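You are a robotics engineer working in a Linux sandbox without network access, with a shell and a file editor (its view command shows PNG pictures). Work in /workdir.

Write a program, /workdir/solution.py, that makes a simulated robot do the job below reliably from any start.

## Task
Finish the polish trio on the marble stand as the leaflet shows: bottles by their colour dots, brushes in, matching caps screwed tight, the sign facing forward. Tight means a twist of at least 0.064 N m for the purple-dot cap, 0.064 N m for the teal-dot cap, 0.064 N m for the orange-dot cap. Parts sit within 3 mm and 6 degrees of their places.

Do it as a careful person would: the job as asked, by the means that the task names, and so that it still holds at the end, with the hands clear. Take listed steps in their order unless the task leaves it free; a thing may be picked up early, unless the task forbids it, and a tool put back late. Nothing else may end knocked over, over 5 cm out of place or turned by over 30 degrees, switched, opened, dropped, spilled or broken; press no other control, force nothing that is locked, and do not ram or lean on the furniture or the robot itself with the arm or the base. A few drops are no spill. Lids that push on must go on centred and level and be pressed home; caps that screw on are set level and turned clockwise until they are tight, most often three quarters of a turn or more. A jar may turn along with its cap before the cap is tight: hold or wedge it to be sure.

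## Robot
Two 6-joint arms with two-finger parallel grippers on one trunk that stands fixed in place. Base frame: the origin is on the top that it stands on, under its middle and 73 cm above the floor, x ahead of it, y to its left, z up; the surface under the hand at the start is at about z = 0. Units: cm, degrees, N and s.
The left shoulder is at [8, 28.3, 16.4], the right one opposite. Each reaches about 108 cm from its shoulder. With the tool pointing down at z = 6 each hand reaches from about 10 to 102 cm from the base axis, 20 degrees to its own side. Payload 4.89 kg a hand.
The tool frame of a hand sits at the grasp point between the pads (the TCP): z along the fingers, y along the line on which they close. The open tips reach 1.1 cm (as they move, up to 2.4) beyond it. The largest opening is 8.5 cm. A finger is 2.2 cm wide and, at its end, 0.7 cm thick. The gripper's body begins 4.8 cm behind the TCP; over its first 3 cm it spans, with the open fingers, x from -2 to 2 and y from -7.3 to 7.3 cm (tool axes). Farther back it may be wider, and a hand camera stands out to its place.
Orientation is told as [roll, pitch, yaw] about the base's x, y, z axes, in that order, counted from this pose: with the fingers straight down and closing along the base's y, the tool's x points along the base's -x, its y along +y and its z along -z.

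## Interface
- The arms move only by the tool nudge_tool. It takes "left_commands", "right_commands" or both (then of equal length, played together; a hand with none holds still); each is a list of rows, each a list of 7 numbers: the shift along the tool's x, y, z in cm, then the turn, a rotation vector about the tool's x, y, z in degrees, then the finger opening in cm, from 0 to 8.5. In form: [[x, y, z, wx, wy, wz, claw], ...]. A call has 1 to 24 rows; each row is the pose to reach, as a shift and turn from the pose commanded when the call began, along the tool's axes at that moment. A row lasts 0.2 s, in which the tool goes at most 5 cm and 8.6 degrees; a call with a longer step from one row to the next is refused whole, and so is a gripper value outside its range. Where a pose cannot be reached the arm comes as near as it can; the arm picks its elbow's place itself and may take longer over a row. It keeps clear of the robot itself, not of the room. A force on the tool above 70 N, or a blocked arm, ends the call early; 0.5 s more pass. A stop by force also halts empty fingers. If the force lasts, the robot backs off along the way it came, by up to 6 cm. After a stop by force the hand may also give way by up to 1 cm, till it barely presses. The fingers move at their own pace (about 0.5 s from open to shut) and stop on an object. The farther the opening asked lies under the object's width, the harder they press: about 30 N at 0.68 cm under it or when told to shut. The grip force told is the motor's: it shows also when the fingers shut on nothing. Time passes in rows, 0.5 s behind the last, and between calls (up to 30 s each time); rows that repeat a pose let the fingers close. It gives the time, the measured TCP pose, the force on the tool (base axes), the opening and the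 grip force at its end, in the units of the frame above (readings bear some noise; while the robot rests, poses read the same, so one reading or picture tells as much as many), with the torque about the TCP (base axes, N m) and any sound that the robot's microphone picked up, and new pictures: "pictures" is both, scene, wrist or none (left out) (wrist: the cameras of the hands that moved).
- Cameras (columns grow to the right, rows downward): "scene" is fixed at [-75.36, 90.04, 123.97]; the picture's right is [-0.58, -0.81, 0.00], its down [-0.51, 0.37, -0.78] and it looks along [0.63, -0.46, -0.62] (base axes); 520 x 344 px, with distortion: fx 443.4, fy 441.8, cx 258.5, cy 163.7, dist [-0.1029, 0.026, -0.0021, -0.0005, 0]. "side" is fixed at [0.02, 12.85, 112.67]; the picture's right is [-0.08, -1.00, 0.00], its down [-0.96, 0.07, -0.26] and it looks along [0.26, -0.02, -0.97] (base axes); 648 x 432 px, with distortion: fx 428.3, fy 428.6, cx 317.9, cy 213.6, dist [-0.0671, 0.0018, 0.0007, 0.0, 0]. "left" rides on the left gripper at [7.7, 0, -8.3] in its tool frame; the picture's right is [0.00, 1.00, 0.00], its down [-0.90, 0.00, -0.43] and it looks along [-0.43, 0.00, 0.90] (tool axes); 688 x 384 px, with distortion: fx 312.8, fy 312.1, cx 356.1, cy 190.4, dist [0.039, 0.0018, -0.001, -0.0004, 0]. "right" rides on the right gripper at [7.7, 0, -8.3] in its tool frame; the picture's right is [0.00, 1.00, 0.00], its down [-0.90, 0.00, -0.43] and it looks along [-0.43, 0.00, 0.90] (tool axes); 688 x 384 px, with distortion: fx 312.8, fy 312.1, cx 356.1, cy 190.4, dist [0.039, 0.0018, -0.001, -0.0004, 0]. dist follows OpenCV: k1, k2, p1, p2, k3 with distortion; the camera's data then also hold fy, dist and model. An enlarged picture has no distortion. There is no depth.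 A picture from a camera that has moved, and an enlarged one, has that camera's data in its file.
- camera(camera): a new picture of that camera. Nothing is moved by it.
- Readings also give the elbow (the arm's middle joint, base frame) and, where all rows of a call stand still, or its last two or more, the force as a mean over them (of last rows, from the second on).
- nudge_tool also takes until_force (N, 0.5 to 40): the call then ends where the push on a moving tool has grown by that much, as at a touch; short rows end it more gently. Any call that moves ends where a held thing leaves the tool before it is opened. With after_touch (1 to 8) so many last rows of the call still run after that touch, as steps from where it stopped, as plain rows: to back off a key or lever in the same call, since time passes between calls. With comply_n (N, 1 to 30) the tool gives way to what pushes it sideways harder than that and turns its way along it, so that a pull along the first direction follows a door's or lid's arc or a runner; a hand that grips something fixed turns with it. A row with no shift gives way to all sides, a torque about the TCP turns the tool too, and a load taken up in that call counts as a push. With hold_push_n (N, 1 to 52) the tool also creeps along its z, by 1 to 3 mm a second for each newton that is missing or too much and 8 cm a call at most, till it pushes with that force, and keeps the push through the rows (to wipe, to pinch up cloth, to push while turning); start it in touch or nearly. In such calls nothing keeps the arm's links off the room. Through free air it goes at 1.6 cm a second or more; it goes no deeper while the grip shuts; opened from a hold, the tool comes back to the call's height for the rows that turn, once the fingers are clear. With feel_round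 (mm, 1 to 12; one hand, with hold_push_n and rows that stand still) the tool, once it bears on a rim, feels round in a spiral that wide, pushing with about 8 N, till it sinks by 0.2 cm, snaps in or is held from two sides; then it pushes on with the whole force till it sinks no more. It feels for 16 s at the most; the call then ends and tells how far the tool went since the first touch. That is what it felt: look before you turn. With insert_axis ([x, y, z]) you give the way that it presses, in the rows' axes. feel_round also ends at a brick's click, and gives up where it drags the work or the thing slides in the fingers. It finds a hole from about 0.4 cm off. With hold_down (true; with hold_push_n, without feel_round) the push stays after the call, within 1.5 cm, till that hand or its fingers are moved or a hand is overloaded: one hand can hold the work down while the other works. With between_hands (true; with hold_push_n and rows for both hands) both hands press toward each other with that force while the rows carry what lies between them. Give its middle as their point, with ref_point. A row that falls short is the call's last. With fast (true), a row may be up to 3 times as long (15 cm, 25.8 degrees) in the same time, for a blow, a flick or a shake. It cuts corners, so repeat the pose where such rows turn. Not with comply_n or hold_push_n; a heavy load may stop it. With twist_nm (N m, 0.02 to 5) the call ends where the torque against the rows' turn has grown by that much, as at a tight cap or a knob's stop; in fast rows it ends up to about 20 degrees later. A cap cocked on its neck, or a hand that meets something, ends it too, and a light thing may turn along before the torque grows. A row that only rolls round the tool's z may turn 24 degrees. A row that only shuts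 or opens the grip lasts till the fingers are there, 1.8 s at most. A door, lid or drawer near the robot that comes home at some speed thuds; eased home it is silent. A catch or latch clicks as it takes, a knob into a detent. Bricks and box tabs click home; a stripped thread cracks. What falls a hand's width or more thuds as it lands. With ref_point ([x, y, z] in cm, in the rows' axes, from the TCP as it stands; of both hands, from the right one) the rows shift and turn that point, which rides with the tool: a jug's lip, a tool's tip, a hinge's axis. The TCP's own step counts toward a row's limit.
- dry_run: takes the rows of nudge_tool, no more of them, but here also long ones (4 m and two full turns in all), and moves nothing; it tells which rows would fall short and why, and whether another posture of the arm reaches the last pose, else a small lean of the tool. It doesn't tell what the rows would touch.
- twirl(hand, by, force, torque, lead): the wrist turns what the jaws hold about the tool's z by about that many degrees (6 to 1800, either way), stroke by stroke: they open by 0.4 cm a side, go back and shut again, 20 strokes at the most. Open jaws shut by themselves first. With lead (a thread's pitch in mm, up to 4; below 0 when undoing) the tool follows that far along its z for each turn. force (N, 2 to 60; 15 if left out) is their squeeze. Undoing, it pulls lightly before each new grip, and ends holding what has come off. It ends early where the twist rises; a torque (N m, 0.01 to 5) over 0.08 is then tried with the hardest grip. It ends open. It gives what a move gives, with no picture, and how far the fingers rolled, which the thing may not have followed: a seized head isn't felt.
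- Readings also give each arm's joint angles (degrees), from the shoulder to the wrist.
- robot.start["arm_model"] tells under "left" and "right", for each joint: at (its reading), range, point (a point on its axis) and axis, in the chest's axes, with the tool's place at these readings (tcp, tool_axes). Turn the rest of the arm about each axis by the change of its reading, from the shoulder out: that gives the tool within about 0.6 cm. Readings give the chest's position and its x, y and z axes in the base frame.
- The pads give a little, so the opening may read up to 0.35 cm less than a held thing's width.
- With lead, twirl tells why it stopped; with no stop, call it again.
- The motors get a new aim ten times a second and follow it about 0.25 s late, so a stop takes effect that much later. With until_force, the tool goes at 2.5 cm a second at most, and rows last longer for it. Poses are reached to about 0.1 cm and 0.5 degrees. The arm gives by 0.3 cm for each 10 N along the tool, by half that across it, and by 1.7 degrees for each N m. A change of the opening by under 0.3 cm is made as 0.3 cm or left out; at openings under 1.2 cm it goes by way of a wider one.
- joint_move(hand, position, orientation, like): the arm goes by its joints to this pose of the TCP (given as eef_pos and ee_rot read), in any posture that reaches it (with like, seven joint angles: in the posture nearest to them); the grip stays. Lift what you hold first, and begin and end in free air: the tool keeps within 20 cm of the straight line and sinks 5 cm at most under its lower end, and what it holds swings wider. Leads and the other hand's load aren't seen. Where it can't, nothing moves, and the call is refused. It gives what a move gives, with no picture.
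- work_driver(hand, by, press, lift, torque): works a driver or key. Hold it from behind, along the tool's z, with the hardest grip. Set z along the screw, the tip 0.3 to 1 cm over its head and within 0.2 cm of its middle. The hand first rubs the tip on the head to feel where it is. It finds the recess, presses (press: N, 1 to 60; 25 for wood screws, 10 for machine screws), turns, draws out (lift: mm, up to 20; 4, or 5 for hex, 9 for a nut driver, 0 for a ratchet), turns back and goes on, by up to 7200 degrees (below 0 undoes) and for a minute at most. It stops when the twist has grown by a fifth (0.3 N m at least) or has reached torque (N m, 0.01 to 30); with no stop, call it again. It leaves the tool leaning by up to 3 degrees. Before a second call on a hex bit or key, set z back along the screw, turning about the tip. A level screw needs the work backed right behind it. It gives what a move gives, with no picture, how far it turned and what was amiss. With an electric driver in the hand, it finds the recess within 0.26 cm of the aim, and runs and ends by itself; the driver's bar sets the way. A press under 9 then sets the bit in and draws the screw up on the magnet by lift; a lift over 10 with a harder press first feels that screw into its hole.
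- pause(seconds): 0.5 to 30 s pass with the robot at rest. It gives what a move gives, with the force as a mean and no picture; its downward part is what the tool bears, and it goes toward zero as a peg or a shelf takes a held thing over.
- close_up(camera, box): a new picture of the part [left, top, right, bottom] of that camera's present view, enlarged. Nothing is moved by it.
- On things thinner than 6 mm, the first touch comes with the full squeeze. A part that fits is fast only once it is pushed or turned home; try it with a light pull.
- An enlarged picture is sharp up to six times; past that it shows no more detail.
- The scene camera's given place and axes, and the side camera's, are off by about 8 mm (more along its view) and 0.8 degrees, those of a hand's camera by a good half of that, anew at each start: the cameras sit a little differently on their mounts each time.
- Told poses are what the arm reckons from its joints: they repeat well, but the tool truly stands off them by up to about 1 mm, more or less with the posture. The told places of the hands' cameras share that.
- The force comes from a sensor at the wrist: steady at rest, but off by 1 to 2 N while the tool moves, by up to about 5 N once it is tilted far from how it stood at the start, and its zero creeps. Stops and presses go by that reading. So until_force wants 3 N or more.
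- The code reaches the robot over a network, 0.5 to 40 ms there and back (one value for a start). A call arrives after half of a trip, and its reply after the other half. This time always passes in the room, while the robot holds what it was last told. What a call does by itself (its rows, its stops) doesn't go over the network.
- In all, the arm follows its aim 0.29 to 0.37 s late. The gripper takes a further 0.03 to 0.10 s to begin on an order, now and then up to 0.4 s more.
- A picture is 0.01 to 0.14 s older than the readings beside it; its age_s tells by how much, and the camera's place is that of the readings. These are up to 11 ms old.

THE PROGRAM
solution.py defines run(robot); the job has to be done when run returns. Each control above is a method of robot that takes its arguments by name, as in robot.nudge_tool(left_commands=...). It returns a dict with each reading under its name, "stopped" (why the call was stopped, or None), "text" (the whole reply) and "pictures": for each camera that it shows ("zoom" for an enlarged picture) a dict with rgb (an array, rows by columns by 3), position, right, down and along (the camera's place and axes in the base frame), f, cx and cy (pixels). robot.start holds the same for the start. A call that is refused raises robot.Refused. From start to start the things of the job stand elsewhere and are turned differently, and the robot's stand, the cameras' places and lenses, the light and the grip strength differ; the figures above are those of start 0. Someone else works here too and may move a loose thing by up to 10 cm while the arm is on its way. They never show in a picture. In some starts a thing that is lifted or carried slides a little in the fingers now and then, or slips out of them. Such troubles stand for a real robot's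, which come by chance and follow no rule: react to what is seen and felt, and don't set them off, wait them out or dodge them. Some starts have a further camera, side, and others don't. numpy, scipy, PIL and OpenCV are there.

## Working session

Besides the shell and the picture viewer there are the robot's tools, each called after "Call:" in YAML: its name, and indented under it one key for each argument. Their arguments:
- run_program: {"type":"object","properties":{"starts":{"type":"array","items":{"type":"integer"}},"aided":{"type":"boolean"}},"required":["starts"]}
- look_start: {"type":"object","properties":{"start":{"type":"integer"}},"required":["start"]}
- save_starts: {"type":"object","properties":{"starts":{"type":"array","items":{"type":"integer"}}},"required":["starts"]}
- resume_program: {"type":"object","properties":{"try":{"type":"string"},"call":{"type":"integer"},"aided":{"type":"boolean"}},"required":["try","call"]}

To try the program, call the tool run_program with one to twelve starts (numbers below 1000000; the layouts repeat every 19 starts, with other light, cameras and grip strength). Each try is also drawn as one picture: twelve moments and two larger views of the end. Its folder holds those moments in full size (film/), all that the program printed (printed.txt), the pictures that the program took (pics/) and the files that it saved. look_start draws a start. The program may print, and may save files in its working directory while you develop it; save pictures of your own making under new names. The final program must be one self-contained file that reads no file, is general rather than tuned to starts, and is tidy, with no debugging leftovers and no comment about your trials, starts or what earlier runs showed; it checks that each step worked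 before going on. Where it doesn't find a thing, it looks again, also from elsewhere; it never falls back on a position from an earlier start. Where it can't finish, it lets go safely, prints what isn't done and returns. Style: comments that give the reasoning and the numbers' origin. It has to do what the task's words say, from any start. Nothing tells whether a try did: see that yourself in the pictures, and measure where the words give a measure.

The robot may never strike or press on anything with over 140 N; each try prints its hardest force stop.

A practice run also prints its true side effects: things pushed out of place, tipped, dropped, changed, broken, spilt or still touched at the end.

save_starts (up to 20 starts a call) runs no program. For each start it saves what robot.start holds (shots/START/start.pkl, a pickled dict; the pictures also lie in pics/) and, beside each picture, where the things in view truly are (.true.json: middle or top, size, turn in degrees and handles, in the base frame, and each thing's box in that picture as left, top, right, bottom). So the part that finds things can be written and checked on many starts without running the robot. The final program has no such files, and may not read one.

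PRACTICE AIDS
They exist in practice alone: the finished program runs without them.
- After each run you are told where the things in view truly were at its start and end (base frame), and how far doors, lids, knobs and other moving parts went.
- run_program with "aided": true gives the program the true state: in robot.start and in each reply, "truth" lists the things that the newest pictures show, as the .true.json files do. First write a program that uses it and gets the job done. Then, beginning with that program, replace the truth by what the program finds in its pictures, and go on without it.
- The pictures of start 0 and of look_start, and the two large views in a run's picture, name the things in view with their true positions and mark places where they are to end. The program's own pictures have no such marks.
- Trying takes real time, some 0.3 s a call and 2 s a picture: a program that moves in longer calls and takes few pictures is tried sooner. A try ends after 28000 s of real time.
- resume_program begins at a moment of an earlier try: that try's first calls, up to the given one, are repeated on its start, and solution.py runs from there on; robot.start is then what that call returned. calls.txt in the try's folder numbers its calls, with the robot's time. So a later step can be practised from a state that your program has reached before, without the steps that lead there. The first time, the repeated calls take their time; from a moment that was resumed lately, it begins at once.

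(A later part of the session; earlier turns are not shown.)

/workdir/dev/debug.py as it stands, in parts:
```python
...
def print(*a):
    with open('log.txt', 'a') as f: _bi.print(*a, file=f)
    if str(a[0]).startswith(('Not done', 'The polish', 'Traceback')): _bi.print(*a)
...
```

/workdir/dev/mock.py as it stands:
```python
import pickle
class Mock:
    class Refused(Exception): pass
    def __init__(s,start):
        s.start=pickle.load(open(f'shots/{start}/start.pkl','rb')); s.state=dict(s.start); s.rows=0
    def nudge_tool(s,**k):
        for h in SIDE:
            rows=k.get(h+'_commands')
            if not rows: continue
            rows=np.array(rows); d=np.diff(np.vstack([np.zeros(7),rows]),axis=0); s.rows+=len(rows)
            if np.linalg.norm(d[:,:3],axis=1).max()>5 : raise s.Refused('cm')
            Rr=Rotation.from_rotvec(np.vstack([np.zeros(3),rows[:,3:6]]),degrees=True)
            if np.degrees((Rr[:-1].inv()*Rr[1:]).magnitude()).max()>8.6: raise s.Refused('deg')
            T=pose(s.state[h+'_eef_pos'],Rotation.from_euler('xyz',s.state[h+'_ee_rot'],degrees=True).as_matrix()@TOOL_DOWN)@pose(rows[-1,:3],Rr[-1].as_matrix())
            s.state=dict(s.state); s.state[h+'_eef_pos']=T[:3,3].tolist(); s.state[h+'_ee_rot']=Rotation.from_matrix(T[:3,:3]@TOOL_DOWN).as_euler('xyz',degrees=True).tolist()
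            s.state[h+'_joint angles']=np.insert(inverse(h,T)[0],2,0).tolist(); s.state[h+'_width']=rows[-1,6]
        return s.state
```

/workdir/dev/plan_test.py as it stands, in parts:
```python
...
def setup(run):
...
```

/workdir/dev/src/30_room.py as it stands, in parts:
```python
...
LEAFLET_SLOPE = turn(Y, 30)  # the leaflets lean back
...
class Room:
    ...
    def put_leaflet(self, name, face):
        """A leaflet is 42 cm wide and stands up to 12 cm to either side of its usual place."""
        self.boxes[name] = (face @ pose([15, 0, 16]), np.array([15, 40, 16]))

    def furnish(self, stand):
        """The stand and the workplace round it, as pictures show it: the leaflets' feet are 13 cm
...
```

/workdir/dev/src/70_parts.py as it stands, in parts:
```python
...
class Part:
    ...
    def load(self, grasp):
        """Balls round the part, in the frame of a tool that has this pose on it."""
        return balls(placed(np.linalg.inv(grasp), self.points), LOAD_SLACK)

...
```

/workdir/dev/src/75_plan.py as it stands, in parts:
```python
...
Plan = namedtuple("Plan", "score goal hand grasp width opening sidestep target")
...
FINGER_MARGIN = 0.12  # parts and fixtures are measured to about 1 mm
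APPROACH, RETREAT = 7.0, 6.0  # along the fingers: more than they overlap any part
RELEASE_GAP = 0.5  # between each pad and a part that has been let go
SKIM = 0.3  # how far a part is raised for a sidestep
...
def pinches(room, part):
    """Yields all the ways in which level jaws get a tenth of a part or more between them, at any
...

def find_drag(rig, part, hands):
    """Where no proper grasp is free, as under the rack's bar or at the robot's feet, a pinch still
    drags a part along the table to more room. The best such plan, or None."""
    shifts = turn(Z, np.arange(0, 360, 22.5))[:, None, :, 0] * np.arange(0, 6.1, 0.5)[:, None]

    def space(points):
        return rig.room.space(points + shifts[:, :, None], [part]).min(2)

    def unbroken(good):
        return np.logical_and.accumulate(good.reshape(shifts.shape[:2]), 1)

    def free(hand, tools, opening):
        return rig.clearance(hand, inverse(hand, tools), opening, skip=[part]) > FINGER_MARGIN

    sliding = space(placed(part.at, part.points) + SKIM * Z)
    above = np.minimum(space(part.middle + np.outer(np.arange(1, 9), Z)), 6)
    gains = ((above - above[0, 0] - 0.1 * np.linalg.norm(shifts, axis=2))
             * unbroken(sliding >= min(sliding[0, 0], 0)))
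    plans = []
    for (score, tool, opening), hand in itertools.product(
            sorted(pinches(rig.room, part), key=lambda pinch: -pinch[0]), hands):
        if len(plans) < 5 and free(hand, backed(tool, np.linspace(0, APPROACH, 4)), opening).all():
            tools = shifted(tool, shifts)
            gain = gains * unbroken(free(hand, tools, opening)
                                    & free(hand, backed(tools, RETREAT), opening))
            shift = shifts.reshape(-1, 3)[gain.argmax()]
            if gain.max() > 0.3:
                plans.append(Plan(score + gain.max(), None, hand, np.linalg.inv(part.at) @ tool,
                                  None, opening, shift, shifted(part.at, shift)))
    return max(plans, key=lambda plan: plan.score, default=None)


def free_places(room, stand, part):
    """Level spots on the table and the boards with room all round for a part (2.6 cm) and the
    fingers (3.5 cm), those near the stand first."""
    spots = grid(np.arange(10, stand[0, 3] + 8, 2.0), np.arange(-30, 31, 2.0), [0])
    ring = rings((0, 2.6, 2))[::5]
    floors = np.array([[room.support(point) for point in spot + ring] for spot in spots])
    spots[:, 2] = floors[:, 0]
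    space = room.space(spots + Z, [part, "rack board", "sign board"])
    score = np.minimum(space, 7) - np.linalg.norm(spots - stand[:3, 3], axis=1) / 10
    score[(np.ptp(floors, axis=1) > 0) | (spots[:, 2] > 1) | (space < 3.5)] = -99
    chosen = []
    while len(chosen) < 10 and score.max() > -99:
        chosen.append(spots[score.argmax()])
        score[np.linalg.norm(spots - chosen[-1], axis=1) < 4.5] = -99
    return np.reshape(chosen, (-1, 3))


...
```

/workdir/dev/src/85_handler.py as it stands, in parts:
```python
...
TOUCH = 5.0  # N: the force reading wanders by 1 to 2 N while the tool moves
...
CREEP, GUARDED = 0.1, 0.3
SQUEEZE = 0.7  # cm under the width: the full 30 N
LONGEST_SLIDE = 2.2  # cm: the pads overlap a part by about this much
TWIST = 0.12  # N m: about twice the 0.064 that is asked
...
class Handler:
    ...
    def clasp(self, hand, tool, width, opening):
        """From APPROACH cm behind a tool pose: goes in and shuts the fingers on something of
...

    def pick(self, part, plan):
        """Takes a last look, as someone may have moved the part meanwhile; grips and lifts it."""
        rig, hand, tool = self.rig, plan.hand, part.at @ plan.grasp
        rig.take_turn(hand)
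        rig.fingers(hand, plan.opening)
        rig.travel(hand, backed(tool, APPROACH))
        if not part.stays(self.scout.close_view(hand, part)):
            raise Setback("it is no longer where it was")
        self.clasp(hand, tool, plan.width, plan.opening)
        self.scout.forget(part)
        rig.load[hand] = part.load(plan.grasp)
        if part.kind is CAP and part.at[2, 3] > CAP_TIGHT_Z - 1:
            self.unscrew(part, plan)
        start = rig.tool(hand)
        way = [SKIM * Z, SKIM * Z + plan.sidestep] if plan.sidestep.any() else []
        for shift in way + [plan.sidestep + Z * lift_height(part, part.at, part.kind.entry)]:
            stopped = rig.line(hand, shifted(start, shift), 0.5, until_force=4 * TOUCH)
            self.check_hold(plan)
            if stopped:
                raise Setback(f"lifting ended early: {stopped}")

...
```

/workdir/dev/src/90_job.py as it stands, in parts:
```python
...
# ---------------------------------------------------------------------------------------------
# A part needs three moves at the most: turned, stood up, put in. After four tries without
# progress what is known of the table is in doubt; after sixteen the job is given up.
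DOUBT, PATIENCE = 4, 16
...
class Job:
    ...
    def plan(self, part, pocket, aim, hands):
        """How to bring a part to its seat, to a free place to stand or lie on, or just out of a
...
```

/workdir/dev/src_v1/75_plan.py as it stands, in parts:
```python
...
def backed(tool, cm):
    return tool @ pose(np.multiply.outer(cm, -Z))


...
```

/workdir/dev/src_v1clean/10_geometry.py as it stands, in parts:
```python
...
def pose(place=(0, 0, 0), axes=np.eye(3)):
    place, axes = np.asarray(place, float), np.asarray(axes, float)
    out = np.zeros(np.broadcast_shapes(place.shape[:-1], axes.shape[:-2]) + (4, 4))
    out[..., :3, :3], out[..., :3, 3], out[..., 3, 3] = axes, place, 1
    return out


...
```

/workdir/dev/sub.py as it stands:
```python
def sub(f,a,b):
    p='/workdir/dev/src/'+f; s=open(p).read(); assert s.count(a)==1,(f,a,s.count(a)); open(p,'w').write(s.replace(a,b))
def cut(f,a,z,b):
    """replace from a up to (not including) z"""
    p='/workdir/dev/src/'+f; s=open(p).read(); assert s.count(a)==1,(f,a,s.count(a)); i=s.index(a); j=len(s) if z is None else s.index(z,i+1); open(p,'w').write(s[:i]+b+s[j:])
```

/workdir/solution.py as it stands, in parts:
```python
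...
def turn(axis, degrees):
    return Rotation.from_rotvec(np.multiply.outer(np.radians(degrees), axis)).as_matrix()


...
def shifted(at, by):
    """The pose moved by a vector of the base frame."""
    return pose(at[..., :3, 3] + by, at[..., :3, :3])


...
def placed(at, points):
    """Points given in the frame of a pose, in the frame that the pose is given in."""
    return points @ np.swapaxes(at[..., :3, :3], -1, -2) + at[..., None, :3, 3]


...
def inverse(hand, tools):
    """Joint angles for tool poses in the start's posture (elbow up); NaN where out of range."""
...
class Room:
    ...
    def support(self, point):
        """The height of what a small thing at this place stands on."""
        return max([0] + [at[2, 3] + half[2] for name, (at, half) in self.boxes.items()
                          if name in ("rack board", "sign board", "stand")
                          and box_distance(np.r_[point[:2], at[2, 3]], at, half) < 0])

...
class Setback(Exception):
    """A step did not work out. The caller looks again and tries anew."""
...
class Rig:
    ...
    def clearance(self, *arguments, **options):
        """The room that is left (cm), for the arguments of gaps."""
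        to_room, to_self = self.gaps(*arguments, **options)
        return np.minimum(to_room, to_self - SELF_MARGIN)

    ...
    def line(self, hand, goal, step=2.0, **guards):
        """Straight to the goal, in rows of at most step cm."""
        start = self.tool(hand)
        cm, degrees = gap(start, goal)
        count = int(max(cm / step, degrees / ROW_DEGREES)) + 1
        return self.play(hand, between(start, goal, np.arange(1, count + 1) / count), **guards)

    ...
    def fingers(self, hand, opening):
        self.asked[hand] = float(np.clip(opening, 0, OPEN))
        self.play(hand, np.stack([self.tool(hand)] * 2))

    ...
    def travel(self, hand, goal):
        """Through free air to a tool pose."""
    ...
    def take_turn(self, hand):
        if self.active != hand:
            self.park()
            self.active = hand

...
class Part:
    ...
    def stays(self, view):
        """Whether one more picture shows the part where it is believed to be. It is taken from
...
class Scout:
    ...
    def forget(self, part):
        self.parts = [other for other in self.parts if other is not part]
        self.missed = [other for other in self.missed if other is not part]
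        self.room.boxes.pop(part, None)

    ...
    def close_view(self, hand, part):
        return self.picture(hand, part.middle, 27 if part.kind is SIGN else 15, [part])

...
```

Call:
run_program:
  starts: [1010,13,9]
  aided: true

```text
start 1010: the program ran to its end; ended at 408 s after 175 calls; force stops 0; side effects: none; picture: runs/029_start1010/film.png
truly, at the start (base frame, cm): open polish bottle middle [37.8, 14.5, 3.3], turned 25.0 degrees; polish brush middle [39.6, -22.6, 4.4], turned -94.0 degrees; open polish bottle middle [35.3, 19.9, 3.3], turned -96.0 degrees; polish brush middle [39.3, -26.8, 4.4], turned -94.0 degrees; open polish bottle middle [21.9, 21.4, 2.7], turned -95.0 degrees; polish brush middle [39.0, -31.0, 4.4], turned -94.0 degrees; header sign middle [43.3, 15.8, 6.4], turned -90.0 degrees; purple-dot cap middle [32.1, -21.8, 2.5], turned -94.0 degrees; teal-dot cap middle [15.8, -23.3, 1.0], turned 103.0 degrees; orange-dot cap middle [31.0, -37.7, 1.0], turned 31.0 degrees; leaflet middle [58.9, -1.5, 13.3], turned -91.0 degrees; leaflet middle [58.4, 56.5, 13.3], turned -90.0 degrees; swatch stick middle [39.9, 34.8, 1.8], turned -89.0 degrees; swatch stick middle [36.3, 34.8, 1.8], turned -90.0 degrees; knurled knob middle [38.5, 47.5, 0.7], turned -90.0 degrees; swatch stick middle [32.6, 34.8, 1.8], turned -91.0 degrees
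truly, at the end (base frame, cm): open polish bottle middle [32.3, 14.4, 3.3], turned 25.0 degrees; polish brush middle [39.6, -22.6, 4.4], turned -94.0 degrees; open polish bottle middle [35.4, 19.9, 3.3], turned -96.0 degrees; polish brush middle [39.3, -26.8, 4.4], turned -94.0 degrees; open polish bottle middle [16.4, 19.1, 2.7], turned -94.0 degrees; polish brush middle [39.0, -31.0, 4.4], turned -94.0 degrees; header sign middle [33.4, -5.1, 7.1], turned -90.0 degrees; purple-dot cap middle [27.6, -21.9, 2.5], turned -94.0 degrees; teal-dot cap middle [19.8, -19.1, 1.0], turned -166.0 degrees; orange-dot cap middle [31.0, -37.7, 1.0], turned 31.0 degrees
Not done: the teal bottle; the orange bottle; the purple bottle; the brush for the teal bottle; the brush for the orange bottle; the brush for the purple bottle; the cap for the teal bottle; the cap for the orange bottle; the cap for the purple bottle; straightening the teal bottle; straightening the orange bottle; straightening the purple bottle; standing the sign upright

start 13: the program ran to its end; ended at 484 s after 194 calls; force stops 0; side effects: none; picture: runs/029_start13/film.png
truly, at the start (base frame, cm): open polish bottle middle [27.1, 9.5, 3.3], turned 105.0 degrees; polish brush middle [37.6, -20.4, 4.4], turned -91.0 degrees; open polish bottle middle [29.8, 26.9, 1.5], turned -26.0 degrees; polish brush middle [37.5, -24.6, 4.4], turned -91.0 degrees; open polish bottle middle [16.7, 14.4, 1.5], turned 53.0 degrees; polish brush middle [37.5, -28.8, 4.4], turned -91.0 degrees; header sign middle [37.0, 15.7, 6.4], turned -95.0 degrees; purple-dot cap middle [34.5, -20.6, 1.6], turned 169.0 degrees; teal-dot cap middle [15.1, -25.9, 1.0], turned 52.0 degrees; orange-dot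 cap middle [30.2, -26.3, 1.6], turned -46.0 degrees; leaflet middle [56.4, -16.3, 13.3], turned -86.0 degrees; leaflet middle [58.4, 56.5, 13.3], turned -90.0 degrees; brush rack middle [32.5, -24.5, 2.9], turned -91.0 degrees; swatch stick middle [39.9, 34.8, 1.8], turned -89.0 degrees; marble bottle stand middle [31.0, -5.0, 1.4], turned -90.0 degrees; knurled knob middle [38.5, 47.5, 0.7], turned -90.0 degrees
truly, at the end (base frame, cm): open polish bottle middle [21.9, 5.8, 1.5], turned -84.0 degrees; polish brush middle [37.6, -20.4, 4.4], turned -91.0 degrees; open polish bottle middle [29.8, 27.9, 1.5], turned -16.0 degrees; polish brush middle [37.5, -24.6, 4.4], turned -91.0 degrees; open polish bottle middle [14.0, 12.1, 1.5], turned 152.0 degrees; polish brush middle [37.5, -28.8, 4.4], turned -91.0 degrees; header sign middle [33.4, -5.1, 7.1], turned -90.0 degrees; purple-dot cap middle [34.5, -20.7, 1.6], turned -102.0 degrees; teal-dot cap middle [20.6, -27.0, 1.0], turned 136.0 degrees; orange-dot cap middle [26.9, -26.1, 1.6], turned 45.0 degrees
Not done: the teal bottle; the orange bottle; the purple bottle; the brush for the teal bottle; the brush for the orange bottle; the brush for the purple bottle; the cap for the teal bottle; the cap for the orange bottle; the cap for the purple bottle; straightening the teal bottle; straightening the orange bottle; straightening the purple bottle; standing the sign upright

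start 9: the program ran to its end; ended at 445 s after 194 calls; force stops 0; side effects: none; picture: runs/029_start9/film.png
truly, at the start (base frame, cm): open polish bottle middle [28.9, 16.3, 3.3], turned -31.0 degrees; open polish bottle middle [31.5, 27.4, 1.5], turned -148.0 degrees; open polish bottle middle [13.3, 1.3, 2.7], turned -68.0 degrees; header sign middle [36.7, 15.3, 6.4], turned -100.0 degrees; purple-dot cap middle [28.1, -17.3, 1.4], turned 67.0 degrees; teal-dot cap middle [14.7, -32.3, 1.0], turned 55.0 degrees; orange-dot cap middle [27.3, -37.2, 1.0], turned -135.0 degrees; leaflet middle [54.9, -6.2, 13.3], turned -91.0 degrees; leaflet middle [53.4, 56.5, 13.3], turned -90.0 degrees; marble bottle stand middle [26.0, -5.0, 1.4], turned -90.0 degrees; brush rack middle [28.5, -25.5, 2.9], turned -90.0 degrees; swatch stick middle [34.9, 34.8, 1.8], turned -89.0 degrees
truly, at the end (base frame, cm): open polish bottle middle [23.5, 16.4, 3.3], turned -30.0 degrees; polish brush middle [33.5, -21.3, 4.4], turned -90.0 degrees; open polish bottle middle [31.5, 27.4, 1.5], turned -148.0 degrees; polish brush middle [33.5, -25.5, 4.4], turned -90.0 degrees; open polish bottle middle [17.8, 3.1, 2.7], turned -71.0 degrees; polish brush middle [33.5, -29.7, 4.4], turned -90.0 degrees; header sign middle [28.6, -5.0, 7.2], turned -90.0 degrees; purple-dot cap middle [28.1, -17.3, 1.4], turned 67.0 degrees; teal-dot cap middle [14.7, -26.3, 1.0], turned 56.0 degrees; orange-dot cap middle [32.6, -39.3, 1.0], turned 136.0 degrees
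truly, parts that move: window sash turns from 0 (shut) to 80 (open) degrees: 0 at the start, 0 to 0 on the way, 0 at the end
Not done: the teal bottle; the orange bottle; the purple bottle; the brush for the teal bottle; the brush for the orange bottle; the brush for the purple bottle; the cap for the teal bottle; the cap for the orange bottle; the cap for the purple bottle; straightening the teal bottle; straightening the orange bottle; straightening the purple bottle; standing the sign upright
```

```bash
cd /workdir; for s in 1010 13 9; do echo == $s; grep "TEST\|RESULT\|DRAG\|stopped\|SOUND\|sign\|lowered\|first touch\|Trace" runs/029_start$s/log.txt | cut -c1-190; done
```

```text
== 1010
[43 77s] searched sign ['sign']
[84 149s] TEST purple cap tilt 0 [ 32.07 -21.92   2.49] plan
[84 149s] DRAG purple cap left lean 45 open 2.7 by [-4.5  0.   0. ]
[97 183s] RESULT True moved [-4.47 -0.08 -0.01] wanted [-4.5  0.   0. ] tilt 0
[97 183s] TEST teal cap tilt 91 [ 15.75 -23.39   1.01] plan
[97 183s] DRAG teal cap left lean 45 open 4.4 by [4.24 4.24 0.  ]
[110 216s] RESULT True moved [4.04 4.21 0.04] wanted [4.24 4.24 0.  ] tilt 90
[110 216s] TEST cap tilt 90 [ 30.97 -37.74   1.02] NO PLAN
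[110 216s] TEST purple bottle tilt 0 [37.78 14.48  3.25] plan
[110 216s] DRAG purple bottle left lean 45 open 3.8 by [-5.5  0.   0. ]
[124 252s] RESULT True moved [-5.59 -0.11 -0.05] wanted [-5.5  0.   0. ] tilt 0
[124 252s] TEST teal bottle tilt 0 [35.32 19.87  3.21] NO PLAN
[132 304s] TEST orange bottle tilt 0 [21.94 21.35  2.63] plan
[132 304s] DRAG orange bottle right lean 30 open 3.7 by [-5.54 -2.3   0.  ]
[145 343s] RESULT True moved [-5.5  -2.32  0.01] wanted [-5.54 -2.3   0.  ] tilt 0
[145 343s] choose 0.2s ('sign', 0, 'seat', 'left')
[152 359s]    fit sign n=3 q=0.94 mid=[43.35 15.67  6.37] tilt=1 yaw=-0.1 0.3s TRUE header sign d=[-0.05  0.13  0.03] yaw -90.0 tilt 0
[154 361s] MOVE sign -> seat left score=5.07 lean 1/0 open 2.3 grasp [0.   0.   9.13] target [33.91 -5.14  1.37]
[157 367s]    stays True off=0.14 q=0.57 TRUE header sign d=[-0.05  0.13  0.03] yaw -90.0 tilt 0
[166 392s]    lowered short=0.10 force=[-2.0, 0.5, 0.6]
[174 403s]    fit sign n=3 q=0.83 mid=[33.42 -5.15  7.06] tilt=5 yaw=-0.3 0.3s TRUE header sign d=[-0.02  0.05  0.04] yaw -90.0 tilt 5
Not done: the teal bottle; the orange bottle; the purple bottle; the brush for the teal bottle; the brush for the orange bottle; the brush for the purple bottle; the cap for the teal bottle;
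== 13
[44 81s] searched sign ['sign']
[98 186s] TEST purple cap tilt 90 [ 34.59 -20.65   1.69] NO PLAN
[106 212s] TEST teal cap tilt 90 [ 15.13 -26.     1.02] plan
[106 212s] DRAG teal cap right lean 45 open 4.5 by [-4.24  4.24  0.  ]
[121 282s] RESULT False moved [-4.23  4.17 -0.01] wanted [-4.24  4.24  0.  ] tilt 90
[121 282s] TEST orange cap tilt 91 [ 30.29 -26.33   1.53] plan
[121 282s] DRAG orange cap left lean 30 open 4.4 by [-3.5  0.   0. ]
[137 324s] RESULT True moved [-3.3   0.25  0.01] wanted [-3.5  0.   0. ] tilt 90
[137 324s] TEST purple bottle tilt 0 [27.13  9.45  3.19] plan
[137 324s] DRAG purple bottle left lean 45 open 4.0 by [-5.5  0.   0. ]
[150 368s] RESULT True moved [-5.2  -3.66 -1.77] wanted [-5.5  0.   0. ] tilt 88
[150 368s] TEST teal bottle tilt 89 [29.8  26.84  1.61] NO PLAN
[150 368s] TEST orange bottle tilt 90 [16.74 14.38  1.62] plan
[150 368s] DRAG orange bottle right lean 30 open 6.0 by [0. 6. 0.]
[159 411s] RESULT setback dragging ended early: stopped in row 7 (right hand): the force on the tool changed by as much as was asked; the commanded pose now lies on the row's line, as far al
[159 411s] choose 0.2s ('sign', 0, 'seat', 'left')
[167 430s]    fit sign n=3 q=0.79 mid=[35.97 16.22  6.27] tilt=0 yaw=-9.3 0.3s TRUE header sign d=[0.03 0.08 0.13] yaw -99.0 tilt 0
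[169 432s] MOVE sign -> seat left score=5.06 lean 0/0 open 2.3 grasp [0.   0.   9.13] target [33.9  -5.15  1.34]
[172 438s]    stays True off=0.08 q=0.59 TRUE header sign d=[0.03 0.08 0.13] yaw -99.0 tilt 0
[185 468s]    lowered short=-0.08 force=[0.2, -0.1, -0.3]
[193 479s]    fit sign n=3 q=0.88 mid=[33.47 -5.08  7.02] tilt=5 yaw=-0.1 0.3s TRUE header sign d=[-0.07 -0.02  0.08] yaw -90.0 tilt 5
Not done: the teal bottle; the orange bottle; the purple bottle; the brush for the teal bottle; the brush for the orange bottle; the brush for the purple bottle; the cap for the teal bottle;
== 9
[45 86s] searched sign ['sign']
[90 168s] TEST cap tilt 105 [ 28.16 -17.27   1.51] NO PLAN
[90 168s] TEST teal cap tilt 91 [ 14.71 -32.25   1.1 ] plan
[90 168s] DRAG teal cap left lean 45 open 4.5 by [0. 6. 0.]
[103 203s] RESULT True moved [-0.01  5.98 -0.03] wanted [0. 6. 0.] tilt 91
[115 235s] TEST cap tilt 91 [ 27.26 -37.17   1.07] plan
[115 235s] DRAG cap right lean 30 open 4.4 by [ 5.54 -2.3   0.  ]
[132 279s] RESULT True moved [ 5.31 -2.07  0.  ] wanted [ 5.54 -2.3   0.  ] tilt 90
[132 279s] TEST purple bottle tilt 0 [28.92 16.37  3.3 ] plan
[132 279s] DRAG purple bottle left lean 60 open 4.5 by [-5.5  0.   0. ]
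[147 337s] RESULT True moved [-5.38  0.1  -0.02] wanted [-5.5  0.   0. ] tilt 0
[147 337s] TEST teal bottle tilt 91 [31.41 27.43  1.45] NO PLAN
[147 337s] TEST orange bottle tilt 0 [13.29  1.29  2.68] plan
[147 337s] DRAG orange bottle left lean 30 open 4.0 by [4.62 1.91 0.  ]
[160 375s] RESULT True moved [4.45 1.84 0.  ] wanted [4.62 1.91 0.  ] tilt 0
[160 375s] choose 0.2s ('sign', 0, 'seat', 'right')
[167 393s]    fit sign n=3 q=0.95 mid=[36.63 15.34  6.35] tilt=0 yaw=-10.2 0.3s TRUE header sign d=[ 0.07 -0.04  0.05] yaw -100.0 tilt 0
[169 396s] MOVE sign -> seat right score=5.06 lean 0/0 open 2.3 grasp [0.   0.   9.13] target [28.9  -5.01  1.47]
[172 402s]    stays True off=0.09 q=0.52 TRUE header sign d=[ 0.07 -0.04  0.05] yaw -100.0 tilt 0
[185 429s]    lowered short=-0.09 force=[-1.0, 0.2, 0.6]
[193 441s]    fit sign n=3 q=0.92 mid=[28.61 -4.93  7.18] tilt=3 yaw=-0.3 0.3s TRUE header sign d=[-0.01 -0.07  0.02] yaw -90.0 tilt 3
Not done: the teal bottle; the orange bottle; the purple bottle; the brush for the teal bottle; the brush for the orange bottle; the brush for the purple bottle; the cap for the teal bottle;
```

```bash
cd /workdir; sed -n '/TEST teal cap/,/choose/p' runs/029_start13/log.txt | cut -c1-260; ls runs/029_start13/pics | grep png | tr '\n' ' '
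```

```text
[106 212s] TEST teal cap tilt 90 [ 15.13 -26.     1.02] plan
[106 212s] DRAG teal cap right lean 45 open 4.5 by [-4.24  4.24  0.  ]
[121 282s]    fit teal cap n=3 q=0.16 mid=[ 14.28 -24.09   4.52] tilt=84 yaw=-33.3 0.5s TRUE teal-dot cap d=[ 6.32 -2.91 -3.52] yaw 136.0 tilt 90
[121 282s] RESULT False moved [-4.23  4.17 -0.01] wanted [-4.24  4.24  0.  ] tilt 90
[121 282s] TEST orange cap tilt 91 [ 30.29 -26.33   1.53] plan
[121 282s] DRAG orange cap left lean 30 open 4.4 by [-3.5  0.   0. ]
[137 324s]    fit orange cap n=3 q=1.00 mid=[ 26.99 -26.08   1.54] tilt=90 yaw=134.8 0.5s TRUE orange-dot cap d=[-0.09 -0.02  0.06] yaw 45.0 tilt 90
[137 324s] RESULT True moved [-3.3   0.25  0.01] wanted [-3.5  0.   0. ] tilt 90
[137 324s] TEST purple bottle tilt 0 [27.13  9.45  3.19] plan
[137 324s] DRAG purple bottle left lean 45 open 4.0 by [-5.5  0.   0. ]
[150 368s]    fit purple bottle n=3 q=0.98 mid=[21.93  5.79  1.42] tilt=88 yaw=-110.0 0.8s TRUE open polish bottle d=[-0.03  0.01  0.08] yaw -84.0 tilt 90
[150 368s] RESULT True moved [-5.2  -3.66 -1.77] wanted [-5.5  0.   0. ] tilt 88
[150 368s] TEST teal bottle tilt 89 [29.8  26.84  1.61] NO PLAN
[150 368s] TEST orange bottle tilt 90 [16.74 14.38  1.62] plan
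[150 368s] DRAG orange bottle right lean 30 open 6.0 by [0. 6. 0.]
[159 411s] RESULT setback dragging ended early: stopped in row 7 (right hand): the force on the tool changed by as much as was asked; the commanded pose now lies on the row's line, as far along as the tool got
[159 411s] choose 0.2s ('sign', 0, 'seat', 'left')
000_left.png 000_right.png 000_scene.png 000_side.png 008_left.png 010_left.png 013_left.png 015_left.png 019_right.png 022_right.png 024_right.png 027_right.png 029_zoom.png 032_zoom.png 034_zoom.png 037_zoom.png 039_zoom.png 046_zoom.png 048_zoom.png 051_zoom.png 053_zoom.png 056_zoom.png 058_zoom.png 061_zoom.png 063_zoom.png 069_zoom.png 071_zoom.png 074_zoom.png 076_zoom.png 079_zoom.png 081_zoom.png 084_zoom.png 086_zoom.png 088_zoom.png 091_zoom.png 093_zoom.png 095_zoom.png 098_zoom.png 100_zoom.png 102_zoom.png 105_zoom.png 110_zoom.png 112_zoom.png 114_zoom.png 117_zoom.png 119_zoom.png 121_zoom.png 126_zoom.png 129_zoom.png 131_zoom.png 143_zoom.png 146_zoom.png 149_zoom.png 163_zoom.png 165_zoom.png 168_zoom.png 179_zoom.png 181_zoom.png 183_zoom.png 198_zoom.png 200_zoom.png 202_zoom.png 204_zoom.png 208_zoom.png 226_zoom.png 228_zoom.png 230_zoom.png 
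```

View /workdir/runs/029_start13/film.png

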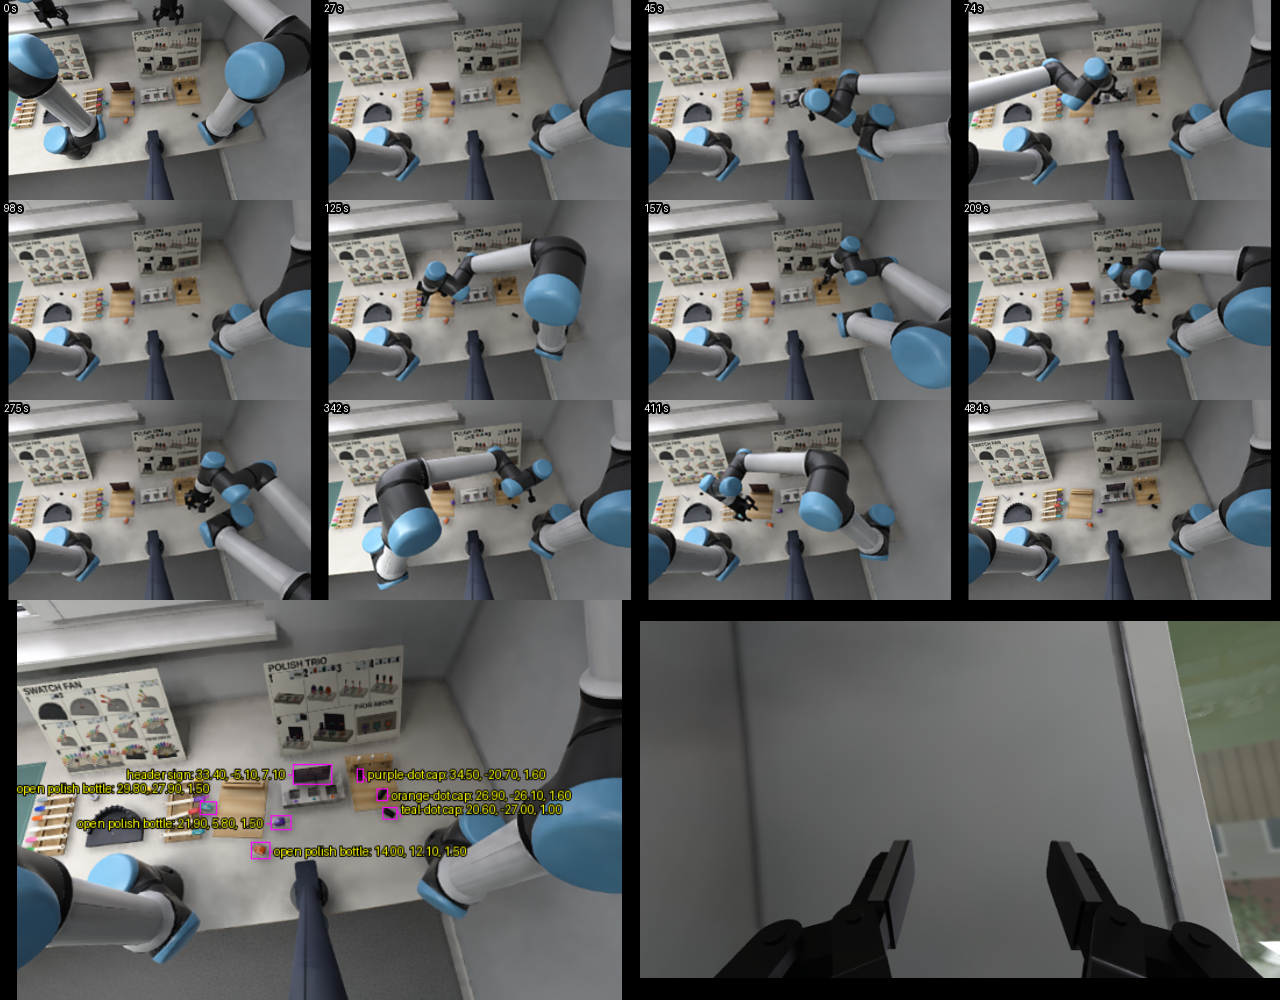

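```bash
cd /workdir/dev; python3 - <<'E'
from sub import *
cut('75_plan.py','def find_drag(','def free_places(','''def find_drag(rig, part, hands):
    """Where no proper grasp is free, as under the rack's bar or at the robot's feet, a pinch still
    drags a part to more room. It stays 1 cm from a board's edge. The best such plan, or None."""
    room, ways = rig.room, turn(Z, np.arange(0, 360, 22.5))[:, None, :, 0]
    shifts = ways * np.arange(0, 6.1, 0.5)[:, None]

    def space(points):
        return room.space(points + shifts[:, :, None], [part]).min(2)

    def unbroken(good):
        return np.logical_and.accumulate(good.reshape(shifts.shape[:2]), 1)

    def free(hand, tools, opening):
        return rig.clearance(hand, inverse(hand, tools), opening, skip=[part]) > FINGER_MARGIN

    floors = np.apply_along_axis(room.support, 2, part.middle + shifts + ways)
    sliding = space(placed(part.at, part.points) + SKIM * Z)
    above = np.minimum(space(part.middle + np.outer(np.arange(1, 9), Z)), 6)
    gains = ((above - above[0, 0] - 0.1 * np.linalg.norm(shifts, axis=2))
             * unbroken((sliding >= min(sliding[0, 0], 0)) & (floors == room.support(part.middle))))
    plans, width = [], part.kind.grips[0].width
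    for (score, tool, opening), hand in itertools.product(
            sorted(pinches(room, part), key=lambda pinch: -pinch[0]), hands):
        if len(plans) < 5 and free(hand, backed(tool, np.linspace(0, APPROACH, 4)), opening).all():
            tools = shifted(tool, shifts)
            gain = gains * unbroken(free(hand, tools, opening) & free(hand, tools, width - SQUEEZE)
                                    & free(hand, backed(tools, RETREAT), opening))
            shift = shifts.reshape(-1, 3)[gain.argmax()]
            if gain.max() > 0.3:
                plans.append(Plan(score + gain.max(), None, hand, np.linalg.inv(part.at) @ tool,
                                  width, opening, shift, shifted(part.at, shift)))
    return max(plans, key=lambda plan: plan.score, default=None)


''')
sub('85_handler.py','SQUEEZE = 0.7  # cm under the width: the full 30 N\n','')
sub('75_plan.py','RELEASE_GAP = 0.5 ','SQUEEZE = 0.7  # under a part\'s width, for the full 30 N\nRELEASE_GAP = 0.5 ')
cut('85_handler.py','    def pick(self, part, plan):','        self.scout.forget(part)','''    def approach(self, part, plan):
        """Goes to APPROACH cm behind the grasp and takes a last look, as someone may have moved
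        the part meanwhile."""
        self.rig.take_turn(plan.hand)
        self.rig.fingers(plan.hand, plan.opening)
        self.rig.travel(plan.hand, backed(part.at @ plan.grasp, APPROACH))
        if not part.stays(self.scout.close_view(plan.hand, part)):
            raise Setback("it is no longer where it was")

    def pick(self, part, plan):
        rig, hand = self.rig, plan.hand
        self.approach(part, plan)
        self.clasp(hand, part.at @ plan.grasp, plan.width, plan.opening)
''')
sub('85_handler.py','''        rig.take_turn(hand)
        rig.fingers(hand, plan.opening)
        rig.travel(hand, backed(tool, APPROACH))
        stopped = rig.line(hand, tool, GUARDED, until_force=TOUCH)
        if not stopped:
            rig.fingers(hand, part.kind.grips[0].width - SQUEEZE)
''','''        self.approach(part, plan)
        stopped = rig.line(hand, tool, GUARDED, until_force=TOUCH)
        if not stopped:
            rig.fingers(hand, plan.width - SQUEEZE)
''')
sub('90_job.py','''# A part needs three moves at the most: turned, stood up, put in. After four tries without
# progress what is known of the table is in doubt; after sixteen the job is given up.''','''# A part seldom needs more than three moves: turned, stood up, put in. After four tries without
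# progress what is known of the table is in doubt; after sixteen the job is given up.''')
E
./build.sh; cat mc.py; awk 'length>100' ../solution.py
```

```text
2063 ../solution.py
# Monte Carlo: move one loose part by 3..10 cm and see whether the planner can seat it
__name__='x'
exec(open('/workdir/dev/plan_test.py').read())
RUNS=['016_start0','024_start20','024_start21','017_start22','017_start23','015_start5','023_start25','017_start26','017_start27','023_start28','023_start29','023_start30','017_start31','017_start32','024_start33','017_start34','017_start35','023_start36','017_start37']
import os
def base(l):
    f=f'/tmp/mcroom{l}.pkl'
    if not os.path.exists(f): pickle.dump([e for e in log(RUNS[l]) if e['tag']=='room'][:1],open(f,'wb'))
    return pickle.load(open(f,'rb'))
def scene(l):
    global log
    keep=log; L=base(l); log=lambda r:L
    J=setup(0); log=keep; return J
def seat_all(J,kind,but=None):
    for p in J.scout.known(kind):
        if p is but: continue
        k=[q for q in J.empty(kind) if J.belongs(p,q)][0]
        p.at=J.seat(kind,k); p.hand='left'
        if kind is CAP: p.tight=True; p.at=shifted(p.at,-.3*Z)
        J.scout.note(p)
def sample(seed):
    r=np.random.default_rng(seed); l=seed%19; J=scene(l)
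    kind=CAP if r.random()<.65 else BOTTLE
    P=J.scout.known(kind); part=P[r.integers(len(P))]
    if kind is CAP: seat_all(J,BOTTLE); seat_all(J,BRUSH)
    seat_all(J,kind,part)
    at0=part.at; low=placed(at0,part.points)[:,2].min(); mid=part.middle.copy()
    if 10<tilt(at0)<85 or tilt(at0)>95: # leaning: lay it flat
        ax=turn(Z,heading(at0[:3,2]))@turn(Y,90); at0=pose(np.r_[mid[:2],kind.half[0]],ax)@pose(-Z*kind.half[2]); low=0; mid=np.r_[mid[:2],kind.half[0]]
    for _ in range(200):
        d=r.uniform(3,10)*turn(Z,r.uniform(0,360))[:,0]; R=turn(Z,r.uniform(-25,25))
        at=pose(mid+d+R@(at0[:3,3]-mid),R@at0[:3,:3]); pts=placed(at,part.points)
        fl=np.array([J.room.support(q) for q in pts[::2]])
        if np.ptp(fl)>0 or fl[0]>1 or pts[:,0].min()<J.scout.stands['left'][0,3]-35: continue
        at=shifted(at,Z*(fl[0]-low)); pts=placed(at,part.points)
        if J.room.space(pts[pts[:,2]>fl[0]+.3],[part]).min()>.1: break
    else: return None
    part.at=at; J.scout.note(part); return J,part
def trial(seed):
    s=sample(seed)
    if not s: return
    J,part=s; mid=part.middle.copy(); t=tilt(part.at); rk=(np.linalg.inv(J.room.boxes['rack board'][0])@np.r_[mid,1])[:2]
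    tg=placed(part.at,part.kind.pieces[0].points).mean(0)
    nv=[len(J.scout.vantage(h,tg,[CLOSE],[19,32,45],[part])[0]) for h in SIDE]
    out=solve(J,(part.kind,))
    print(seed,'L%d'%(seed%19),part,mid,'tilt%.0f'%t,'rack',rk,'views',nv,' | '.join(out),flush=True)
if sys.argv[0].endswith('mc.py'):
    for a in sys.argv[1:]:
        for seed in (range(*map(int,a.split(':'))) if ':' in a else [int(a)]): trial(seed)
```

```bash
cd /workdir/dev; cat plan_test.py; nproc; for s in "8 29 33" "52 109 175" "250 337 69" "105 208 360"; do (OMP_NUM_THREADS=1 timeout 550 python3 mc.py $s > /tmp/mc_$(echo $s|tr ' ' _).txt 2>&1 &) ; done; sleep 240; cat /tmp/mc_8_* /tmp/mc_52_* /tmp/mc_250_* /tmp/mc_105_* | cut -c1-260
```

```text
exec(open('/workdir/dev/lib.py').read())
import re
exec(open('/workdir/dev/mock.py').read())
def setup(run):
    L=log(run); J=Job(Mock(0)); R=[e for e in L if e['tag']=='room'][0]
    J.room.boxes.clear(); J.room.clutter=R['clutter'].astype('f4'); sc=J.scout
    for k,b in R['boxes'].items():
        m=re.match(r'(purple|teal|orange)? ?(bottle|cap|brush|sign)\d+',k)
        if m:
            kind=KINDS[m[2]]; p=Part(kind,m[1],b[0]@pose(-Z*kind.half[2])); p.hand='left'; sc.note(p)
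        else: J.room.boxes[k]=b
    if 'rack' in J.room.boxes:
        del J.room.boxes['rack']; b=J.room.boxes['rack board'][0]@pose(-Z*.3)
        J.room.boxes.update({n:(b@pose(m),np.array(h)) for n,(m,h) in RACK.items()})
    st=J.room.boxes['stand'][0]@pose(-Z*1.4); sc.stands=dict(left=st,right=st); sc.dots=list(COLOURS)
    free=[c for c in COLOURS if c not in [p.colour for p in sc.known(CAP)]]
    for p in sc.known(CAP): p.colour=p.colour or free.pop()
    return J
def solve(J,kinds=(BOTTLE,CAP),verbose=True):
    out=[]
    for kind in kinds:
        for _ in range(10):
            if not J.empty(kind): break
            t=time.time()
            try: part,pocket,aim,plan=J.choose(kind)
            except Setback as e: out.append('!!'+str(e)); break
            out.append(f"{part.kind.name[:3]}{(part.colour or ' ')[0]}:{aim[:4]}{plan.hand[0]} {lean(part.at@plan.grasp):.0f}/{lean(plan.target@plan.grasp):.0f} o{plan.opening-(plan.width or 0):.1f}"+(f" side{np.linalg.norm(plan.sidestep):.1f}" if plan.sidestep.any() else '')+f" {time.time()-t:.0f}s")
            part.at=plan.target; part.hand=plan.hand
            if kind is CAP and aim=="seat": part.tight=True; part.at=shifted(part.at,-.3*Z)
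            J.scout.note(part)
        else: out.append('!!loop')
    return out
if __name__=='__main__':
    for run in sys.argv[1:]:
        print(run,' | '.join(solve(setup(run))),flush=True)
2
Traceback (most recent call last):
  File "/workdir/dev/mc.py", line 49, in <module>
    for seed in (range(*map(int,a.split(':'))) if ':' in a else [int(a)]): trial(seed)
                                                                           ~~~~~^^^^^^
  File "/workdir/dev/mc.py", line 40, in trial
    s=sample(seed)
  File "/workdir/dev/mc.py", line 22, in sample
    r=np.random.default_rng(seed); l=seed%19; J=scene(l)
                                                ~~~~~^^^
  File "/workdir/dev/mc.py", line 13, in scene
    J=setup(0); log=keep; return J
  File "<string>", line 5, in setup
  File "<string>", line 5, in __init__
FileNotFoundError: [Errno 2] No such file or directory: 'shots/0/start.pkl'
Traceback (most recent call last):
  File "/workdir/dev/mc.py", line 49, in <module>
    for seed in (range(*map(int,a.split(':'))) if ':' in a else [int(a)]): trial(seed)
                                                                           ~~~~~^^^^^^
  File "/workdir/dev/mc.py", line 40, in trial
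    s=sample(seed)
  File "/workdir/dev/mc.py", line 22, in sample
    r=np.random.default_rng(seed); l=seed%19; J=scene(l)
                                                ~~~~~^^^
  File "/workdir/dev/mc.py", line 13, in scene
    J=setup(0); log=keep; return J
  File "<string>", line 5, in setup
  File "<string>", line 5, in __init__
FileNotFoundError: [Errno 2] No such file or directory: 'shots/0/start.pkl'
Traceback (most recent call last):
  File "/workdir/dev/mc.py", line 49, in <module>
    for seed in (range(*map(int,a.split(':'))) if ':' in a else [int(a)]): trial(seed)
                                                                           ~~~~~^^^^^^
  File "/workdir/dev/mc.py", line 40, in trial
    s=sample(seed)
  File "/workdir/dev/mc.py", line 22, in sample
    r=np.random.default_rng(seed); l=seed%19; J=scene(l)
                                                ~~~~~^^^
  File "/workdir/dev/mc.py", line 13, in scene
    J=setup(0); log=keep; return J
  File "<string>", line 5, in setup
  File "<string>", line 5, in __init__
FileNotFoundError: [Errno 2] No such file or directory: 'shots/0/start.pkl'
Traceback (most recent call last):
  File "/workdir/dev/mc.py", line 49, in <module>
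    for seed in (range(*map(int,a.split(':'))) if ':' in a else [int(a)]): trial(seed)
                                                                           ~~~~~^^^^^^
  File "/workdir/dev/mc.py", line 40, in trial
    s=sample(seed)
  File "/workdir/dev/mc.py", line 22, in sample
    r=np.random.default_rng(seed); l=seed%19; J=scene(l)
                                                ~~~~~^^^
  File "/workdir/dev/mc.py", line 13, in scene
    J=setup(0); log=keep; return J
  File "<string>", line 5, in setup
  File "<string>", line 5, in __init__
FileNotFoundError: [Errno 2] No such file or directory: 'shots/0/start.pkl'
```

```bash
cd /workdir; ls shots | tr '\n' ' '; ls shots/3 shots/3/pics | head -30; python3 - <<'E'
import json,glob
for l in range(19):
    T=[t for f in glob.glob(f'shots/{l}/**/*.true.json',recursive=True) for t in (lambda d:d if isinstance(d,list) else d.get('things',[]))(json.load(open(f))) if 'leaflet' in t['name']]
    print(l,{(tuple(t['centre']),t['yaw']) for t in T})
E
```

```text
0 1 10 11 12 13 14 15 16 17 18 2 3 4 5 6 7 8 9 shots/3:
pics
start.pkl

shots/3/pics:
000_left.json
000_left.png
000_left.true.json
000_right.json
000_right.png
000_right.true.json
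000_scene.json
000_scene.png
000_scene.true.json
000_side.json
000_side.png
000_side.true.json
0 {((58.6, -7.1, 13.3), -88.0), ((58.4, 56.5, 13.3), -90.0)}
1 {((58.4, 56.5, 13.3), -90.0), ((56.6, -0.8, 13.3), -86.0)}
2 {((58.4, 56.5, 13.3), -90.0), ((59.3, -3.0, 13.3), -88.0)}
3 {((58.4, 56.5, 13.3), -90.0), ((58.9, -1.5, 13.3), -91.0)}
4 {((58.4, 56.5, 13.3), -90.0), ((60.2, -15.7, 13.3), -84.0)}
5 {((58.4, 61.5, 13.3), -90.0), ((56.9, -10.5, 13.3), -92.0)}
6 {((53.4, 66.5, 13.3), -90.0), ((55.1, 4.9, 13.3), -89.0)}
7 {((58.4, 56.5, 13.3), -90.0), ((62.5, -5.5, 13.3), -89.0)}
8 {((53.4, 61.5, 13.3), -90.0), ((55.4, -10.0, 13.3), -93.0)}
9 {((54.9, -6.2, 13.3), -91.0), ((53.4, 56.5, 13.3), -90.0)}
10 {((58.4, 56.5, 13.3), -90.0), ((59.7, -1.4, 13.3), -82.0)}
11 {((55.4, 10.8, 13.3), -91.0)}
12 {((58.4, 56.5, 13.3), -90.0), ((59.3, 4.3, 13.3), -93.0)}
13 {((58.4, 56.5, 13.3), -90.0), ((56.4, -16.3, 13.3), -86.0)}
14 {((58.3, -9.3, 13.3), -93.0), ((58.4, 61.5, 13.3), -90.0)}
15 {((58.4, 66.5, 13.3), -90.0)}
16 {((59.5, -6.5, 13.3), -93.0)}
17 {((53.4, 51.5, 13.3), -90.0), ((55.0, -10.9, 13.3), -87.0)}
18 {((58.4, 61.5, 13.3), -90.0), ((60.3, -5.9, 13.3), -82.0)}
```

```bash
cd /workdir; python3 - <<'E'
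p='dev/mc.py'; s=open(p).read()
s=s.replace("J=setup(0); log=keep; return J","""J=setup(0); log=keep
    lx=[58.6,56.6,59.3,58.9,60.2,56.9,55.1,62.5,55.4,54.9,59.7,55.4,59.3,56.4,58.3,56.4,59.5,55,60.3][l]; st=J.scout.stands['left']
    J.room.boxes.pop('leaflets',None); J.room.furnish(st); J.room.put_leaflet('leaflet',pose([lx-10.9,st[1,3],0],LEAFLET_SLOPE)); return J""")
open(p,'w').write(s)
E
for s in "8 29 33 52 109 175" "250 337 69 105 208 360"; do OMP_NUM_THREADS=1 timeout 560 python3 dev/mc.py $s > /tmp/mc_$(echo $s|cut -d' ' -f1).txt 2>&1 & done; wait; cat /tmp/mc_8.txt /tmp/mc_250.txt | cut -c1-260
```

```text
8 L8 purple cap [ 34.22 -22.16   1.6 ] tilt91 rack [4.06 2.63] views [16, 14] capp:dragl 45/45 o2.7 side3.0 8s | capp:lay l 15/0 o2.0 10s | capp:stanl 45/45 o2.0 4s | capp:seatl 0/0 o2.0 2s
29 L10 purple cap [ 40.01 -19.95   1.59] tilt90 rack [7.36 3.86] views [25, 28] capp:dragl 15/15 o2.9 side1.5 11s | capp:lay l 30/0 o2.0 13s | capp:stanl 60/30 o2.0 5s | capp:seatl 0/0 o2.0 2s
33 L14 orange cap [ 41.55 -23.49   1.6 ] tilt91 rack [ 6.87 -2.56] views [20, 22] capo:dragl 15/15 o2.9 side2.5 8s | capo:lay l 15/0 o2.0 10s | capo:stanl 45/45 o2.0 5s | capo:seatl 0/0 o2.0 2s
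52 L14 purple cap [ 41.98 -17.64   1.59] tilt90 rack [7.15 3.3 ] views [16, 17] capp:dragl 0/0 o1.2 side1.5 9s | capp:lay l 15/15 o2.0 side0.5 11s | capp:stanr 52/38 o2.0 4s | capp:seatr 0/0 o2.0 2s
109 L14 purple cap [ 42.15 -17.93   1.59] tilt90 rack [7.33 3.01] views [22, 23] capp:dragl 0/0 o1.8 side1.5 9s | capp:lay l 17/8 o1.2 side0.5 13s | capp:stanr 52/38 o2.0 5s | capp:seatr 0/0 o2.0 2s
175 L4 purple cap [ 38.91 -24.56   1.58] tilt90 rack [3.65 0.33] views [30, 30] capp:dragl 45/45 o2.7 side2.5 10s | capp:stanr 45/45 o2.0 side0.5 4s | capp:seatr 0/0 o2.0 2s
250 L3 orange cap [ 35.96 -30.42   1.6 ] tilt91 rack [ 2.01 -3.77] views [38, 36] capo:dragl 15/15 o2.9 side1.0 7s | capo:lay l 15/0 o2.0 10s | capo:stanl 45/45 o2.0 4s | capo:seatl 0/0 o2.0 2s
337 L14 purple cap [ 40.82 -23.05   1.59] tilt90 rack [ 6.13 -2.14] views [11, 12] capp:dragl 15/15 o1.5 side1.5 7s | capp:dragl 15/15 o2.6 side1.0 8s | capp:lay l 17/8 o2.0 side0.5 12s | capp:stanr 52/38 o2.0 5s | capp:seatr 0/0 o2.0 2s
69 L12 orange cap [  6.16 -31.59   1.  ] tilt91 rack [-27.43  -8.53] views [3, 0] capo:dragl 30/30 o2.9 side3.0 8s | capo:stanl 61/30 o2.0 2s | capo:seatl 0/0 o2.0 2s
105 L10 orange cap [ 13.47 -35.27   0.99] tilt90 rack [-19.57 -10.76] views [6, 0] capo:dragl 30/30 o2.8 side3.5 9s | capo:lay l 7/8 o2.0 7s | capo:stanl 38/53 o2.0 4s | capo:seatl 0/0 o2.0 1s
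208 L18 orange bottle [8.02 0.57 2.65] tilt0 rack [-25.61  24.  ] views [17, 15] boto:dragl 15/15 o1.6 side5.5 6s | boto:seatl 0/0 o2.0 1s
360 L18 orange bottle [ 5.99 -4.92  2.65] tilt0 rack [-27.79  18.56] views [15, 5] boto:dragl 15/15 o0.9 side4.0 6s | boto:seatl 23/23 o2.0 1s
```

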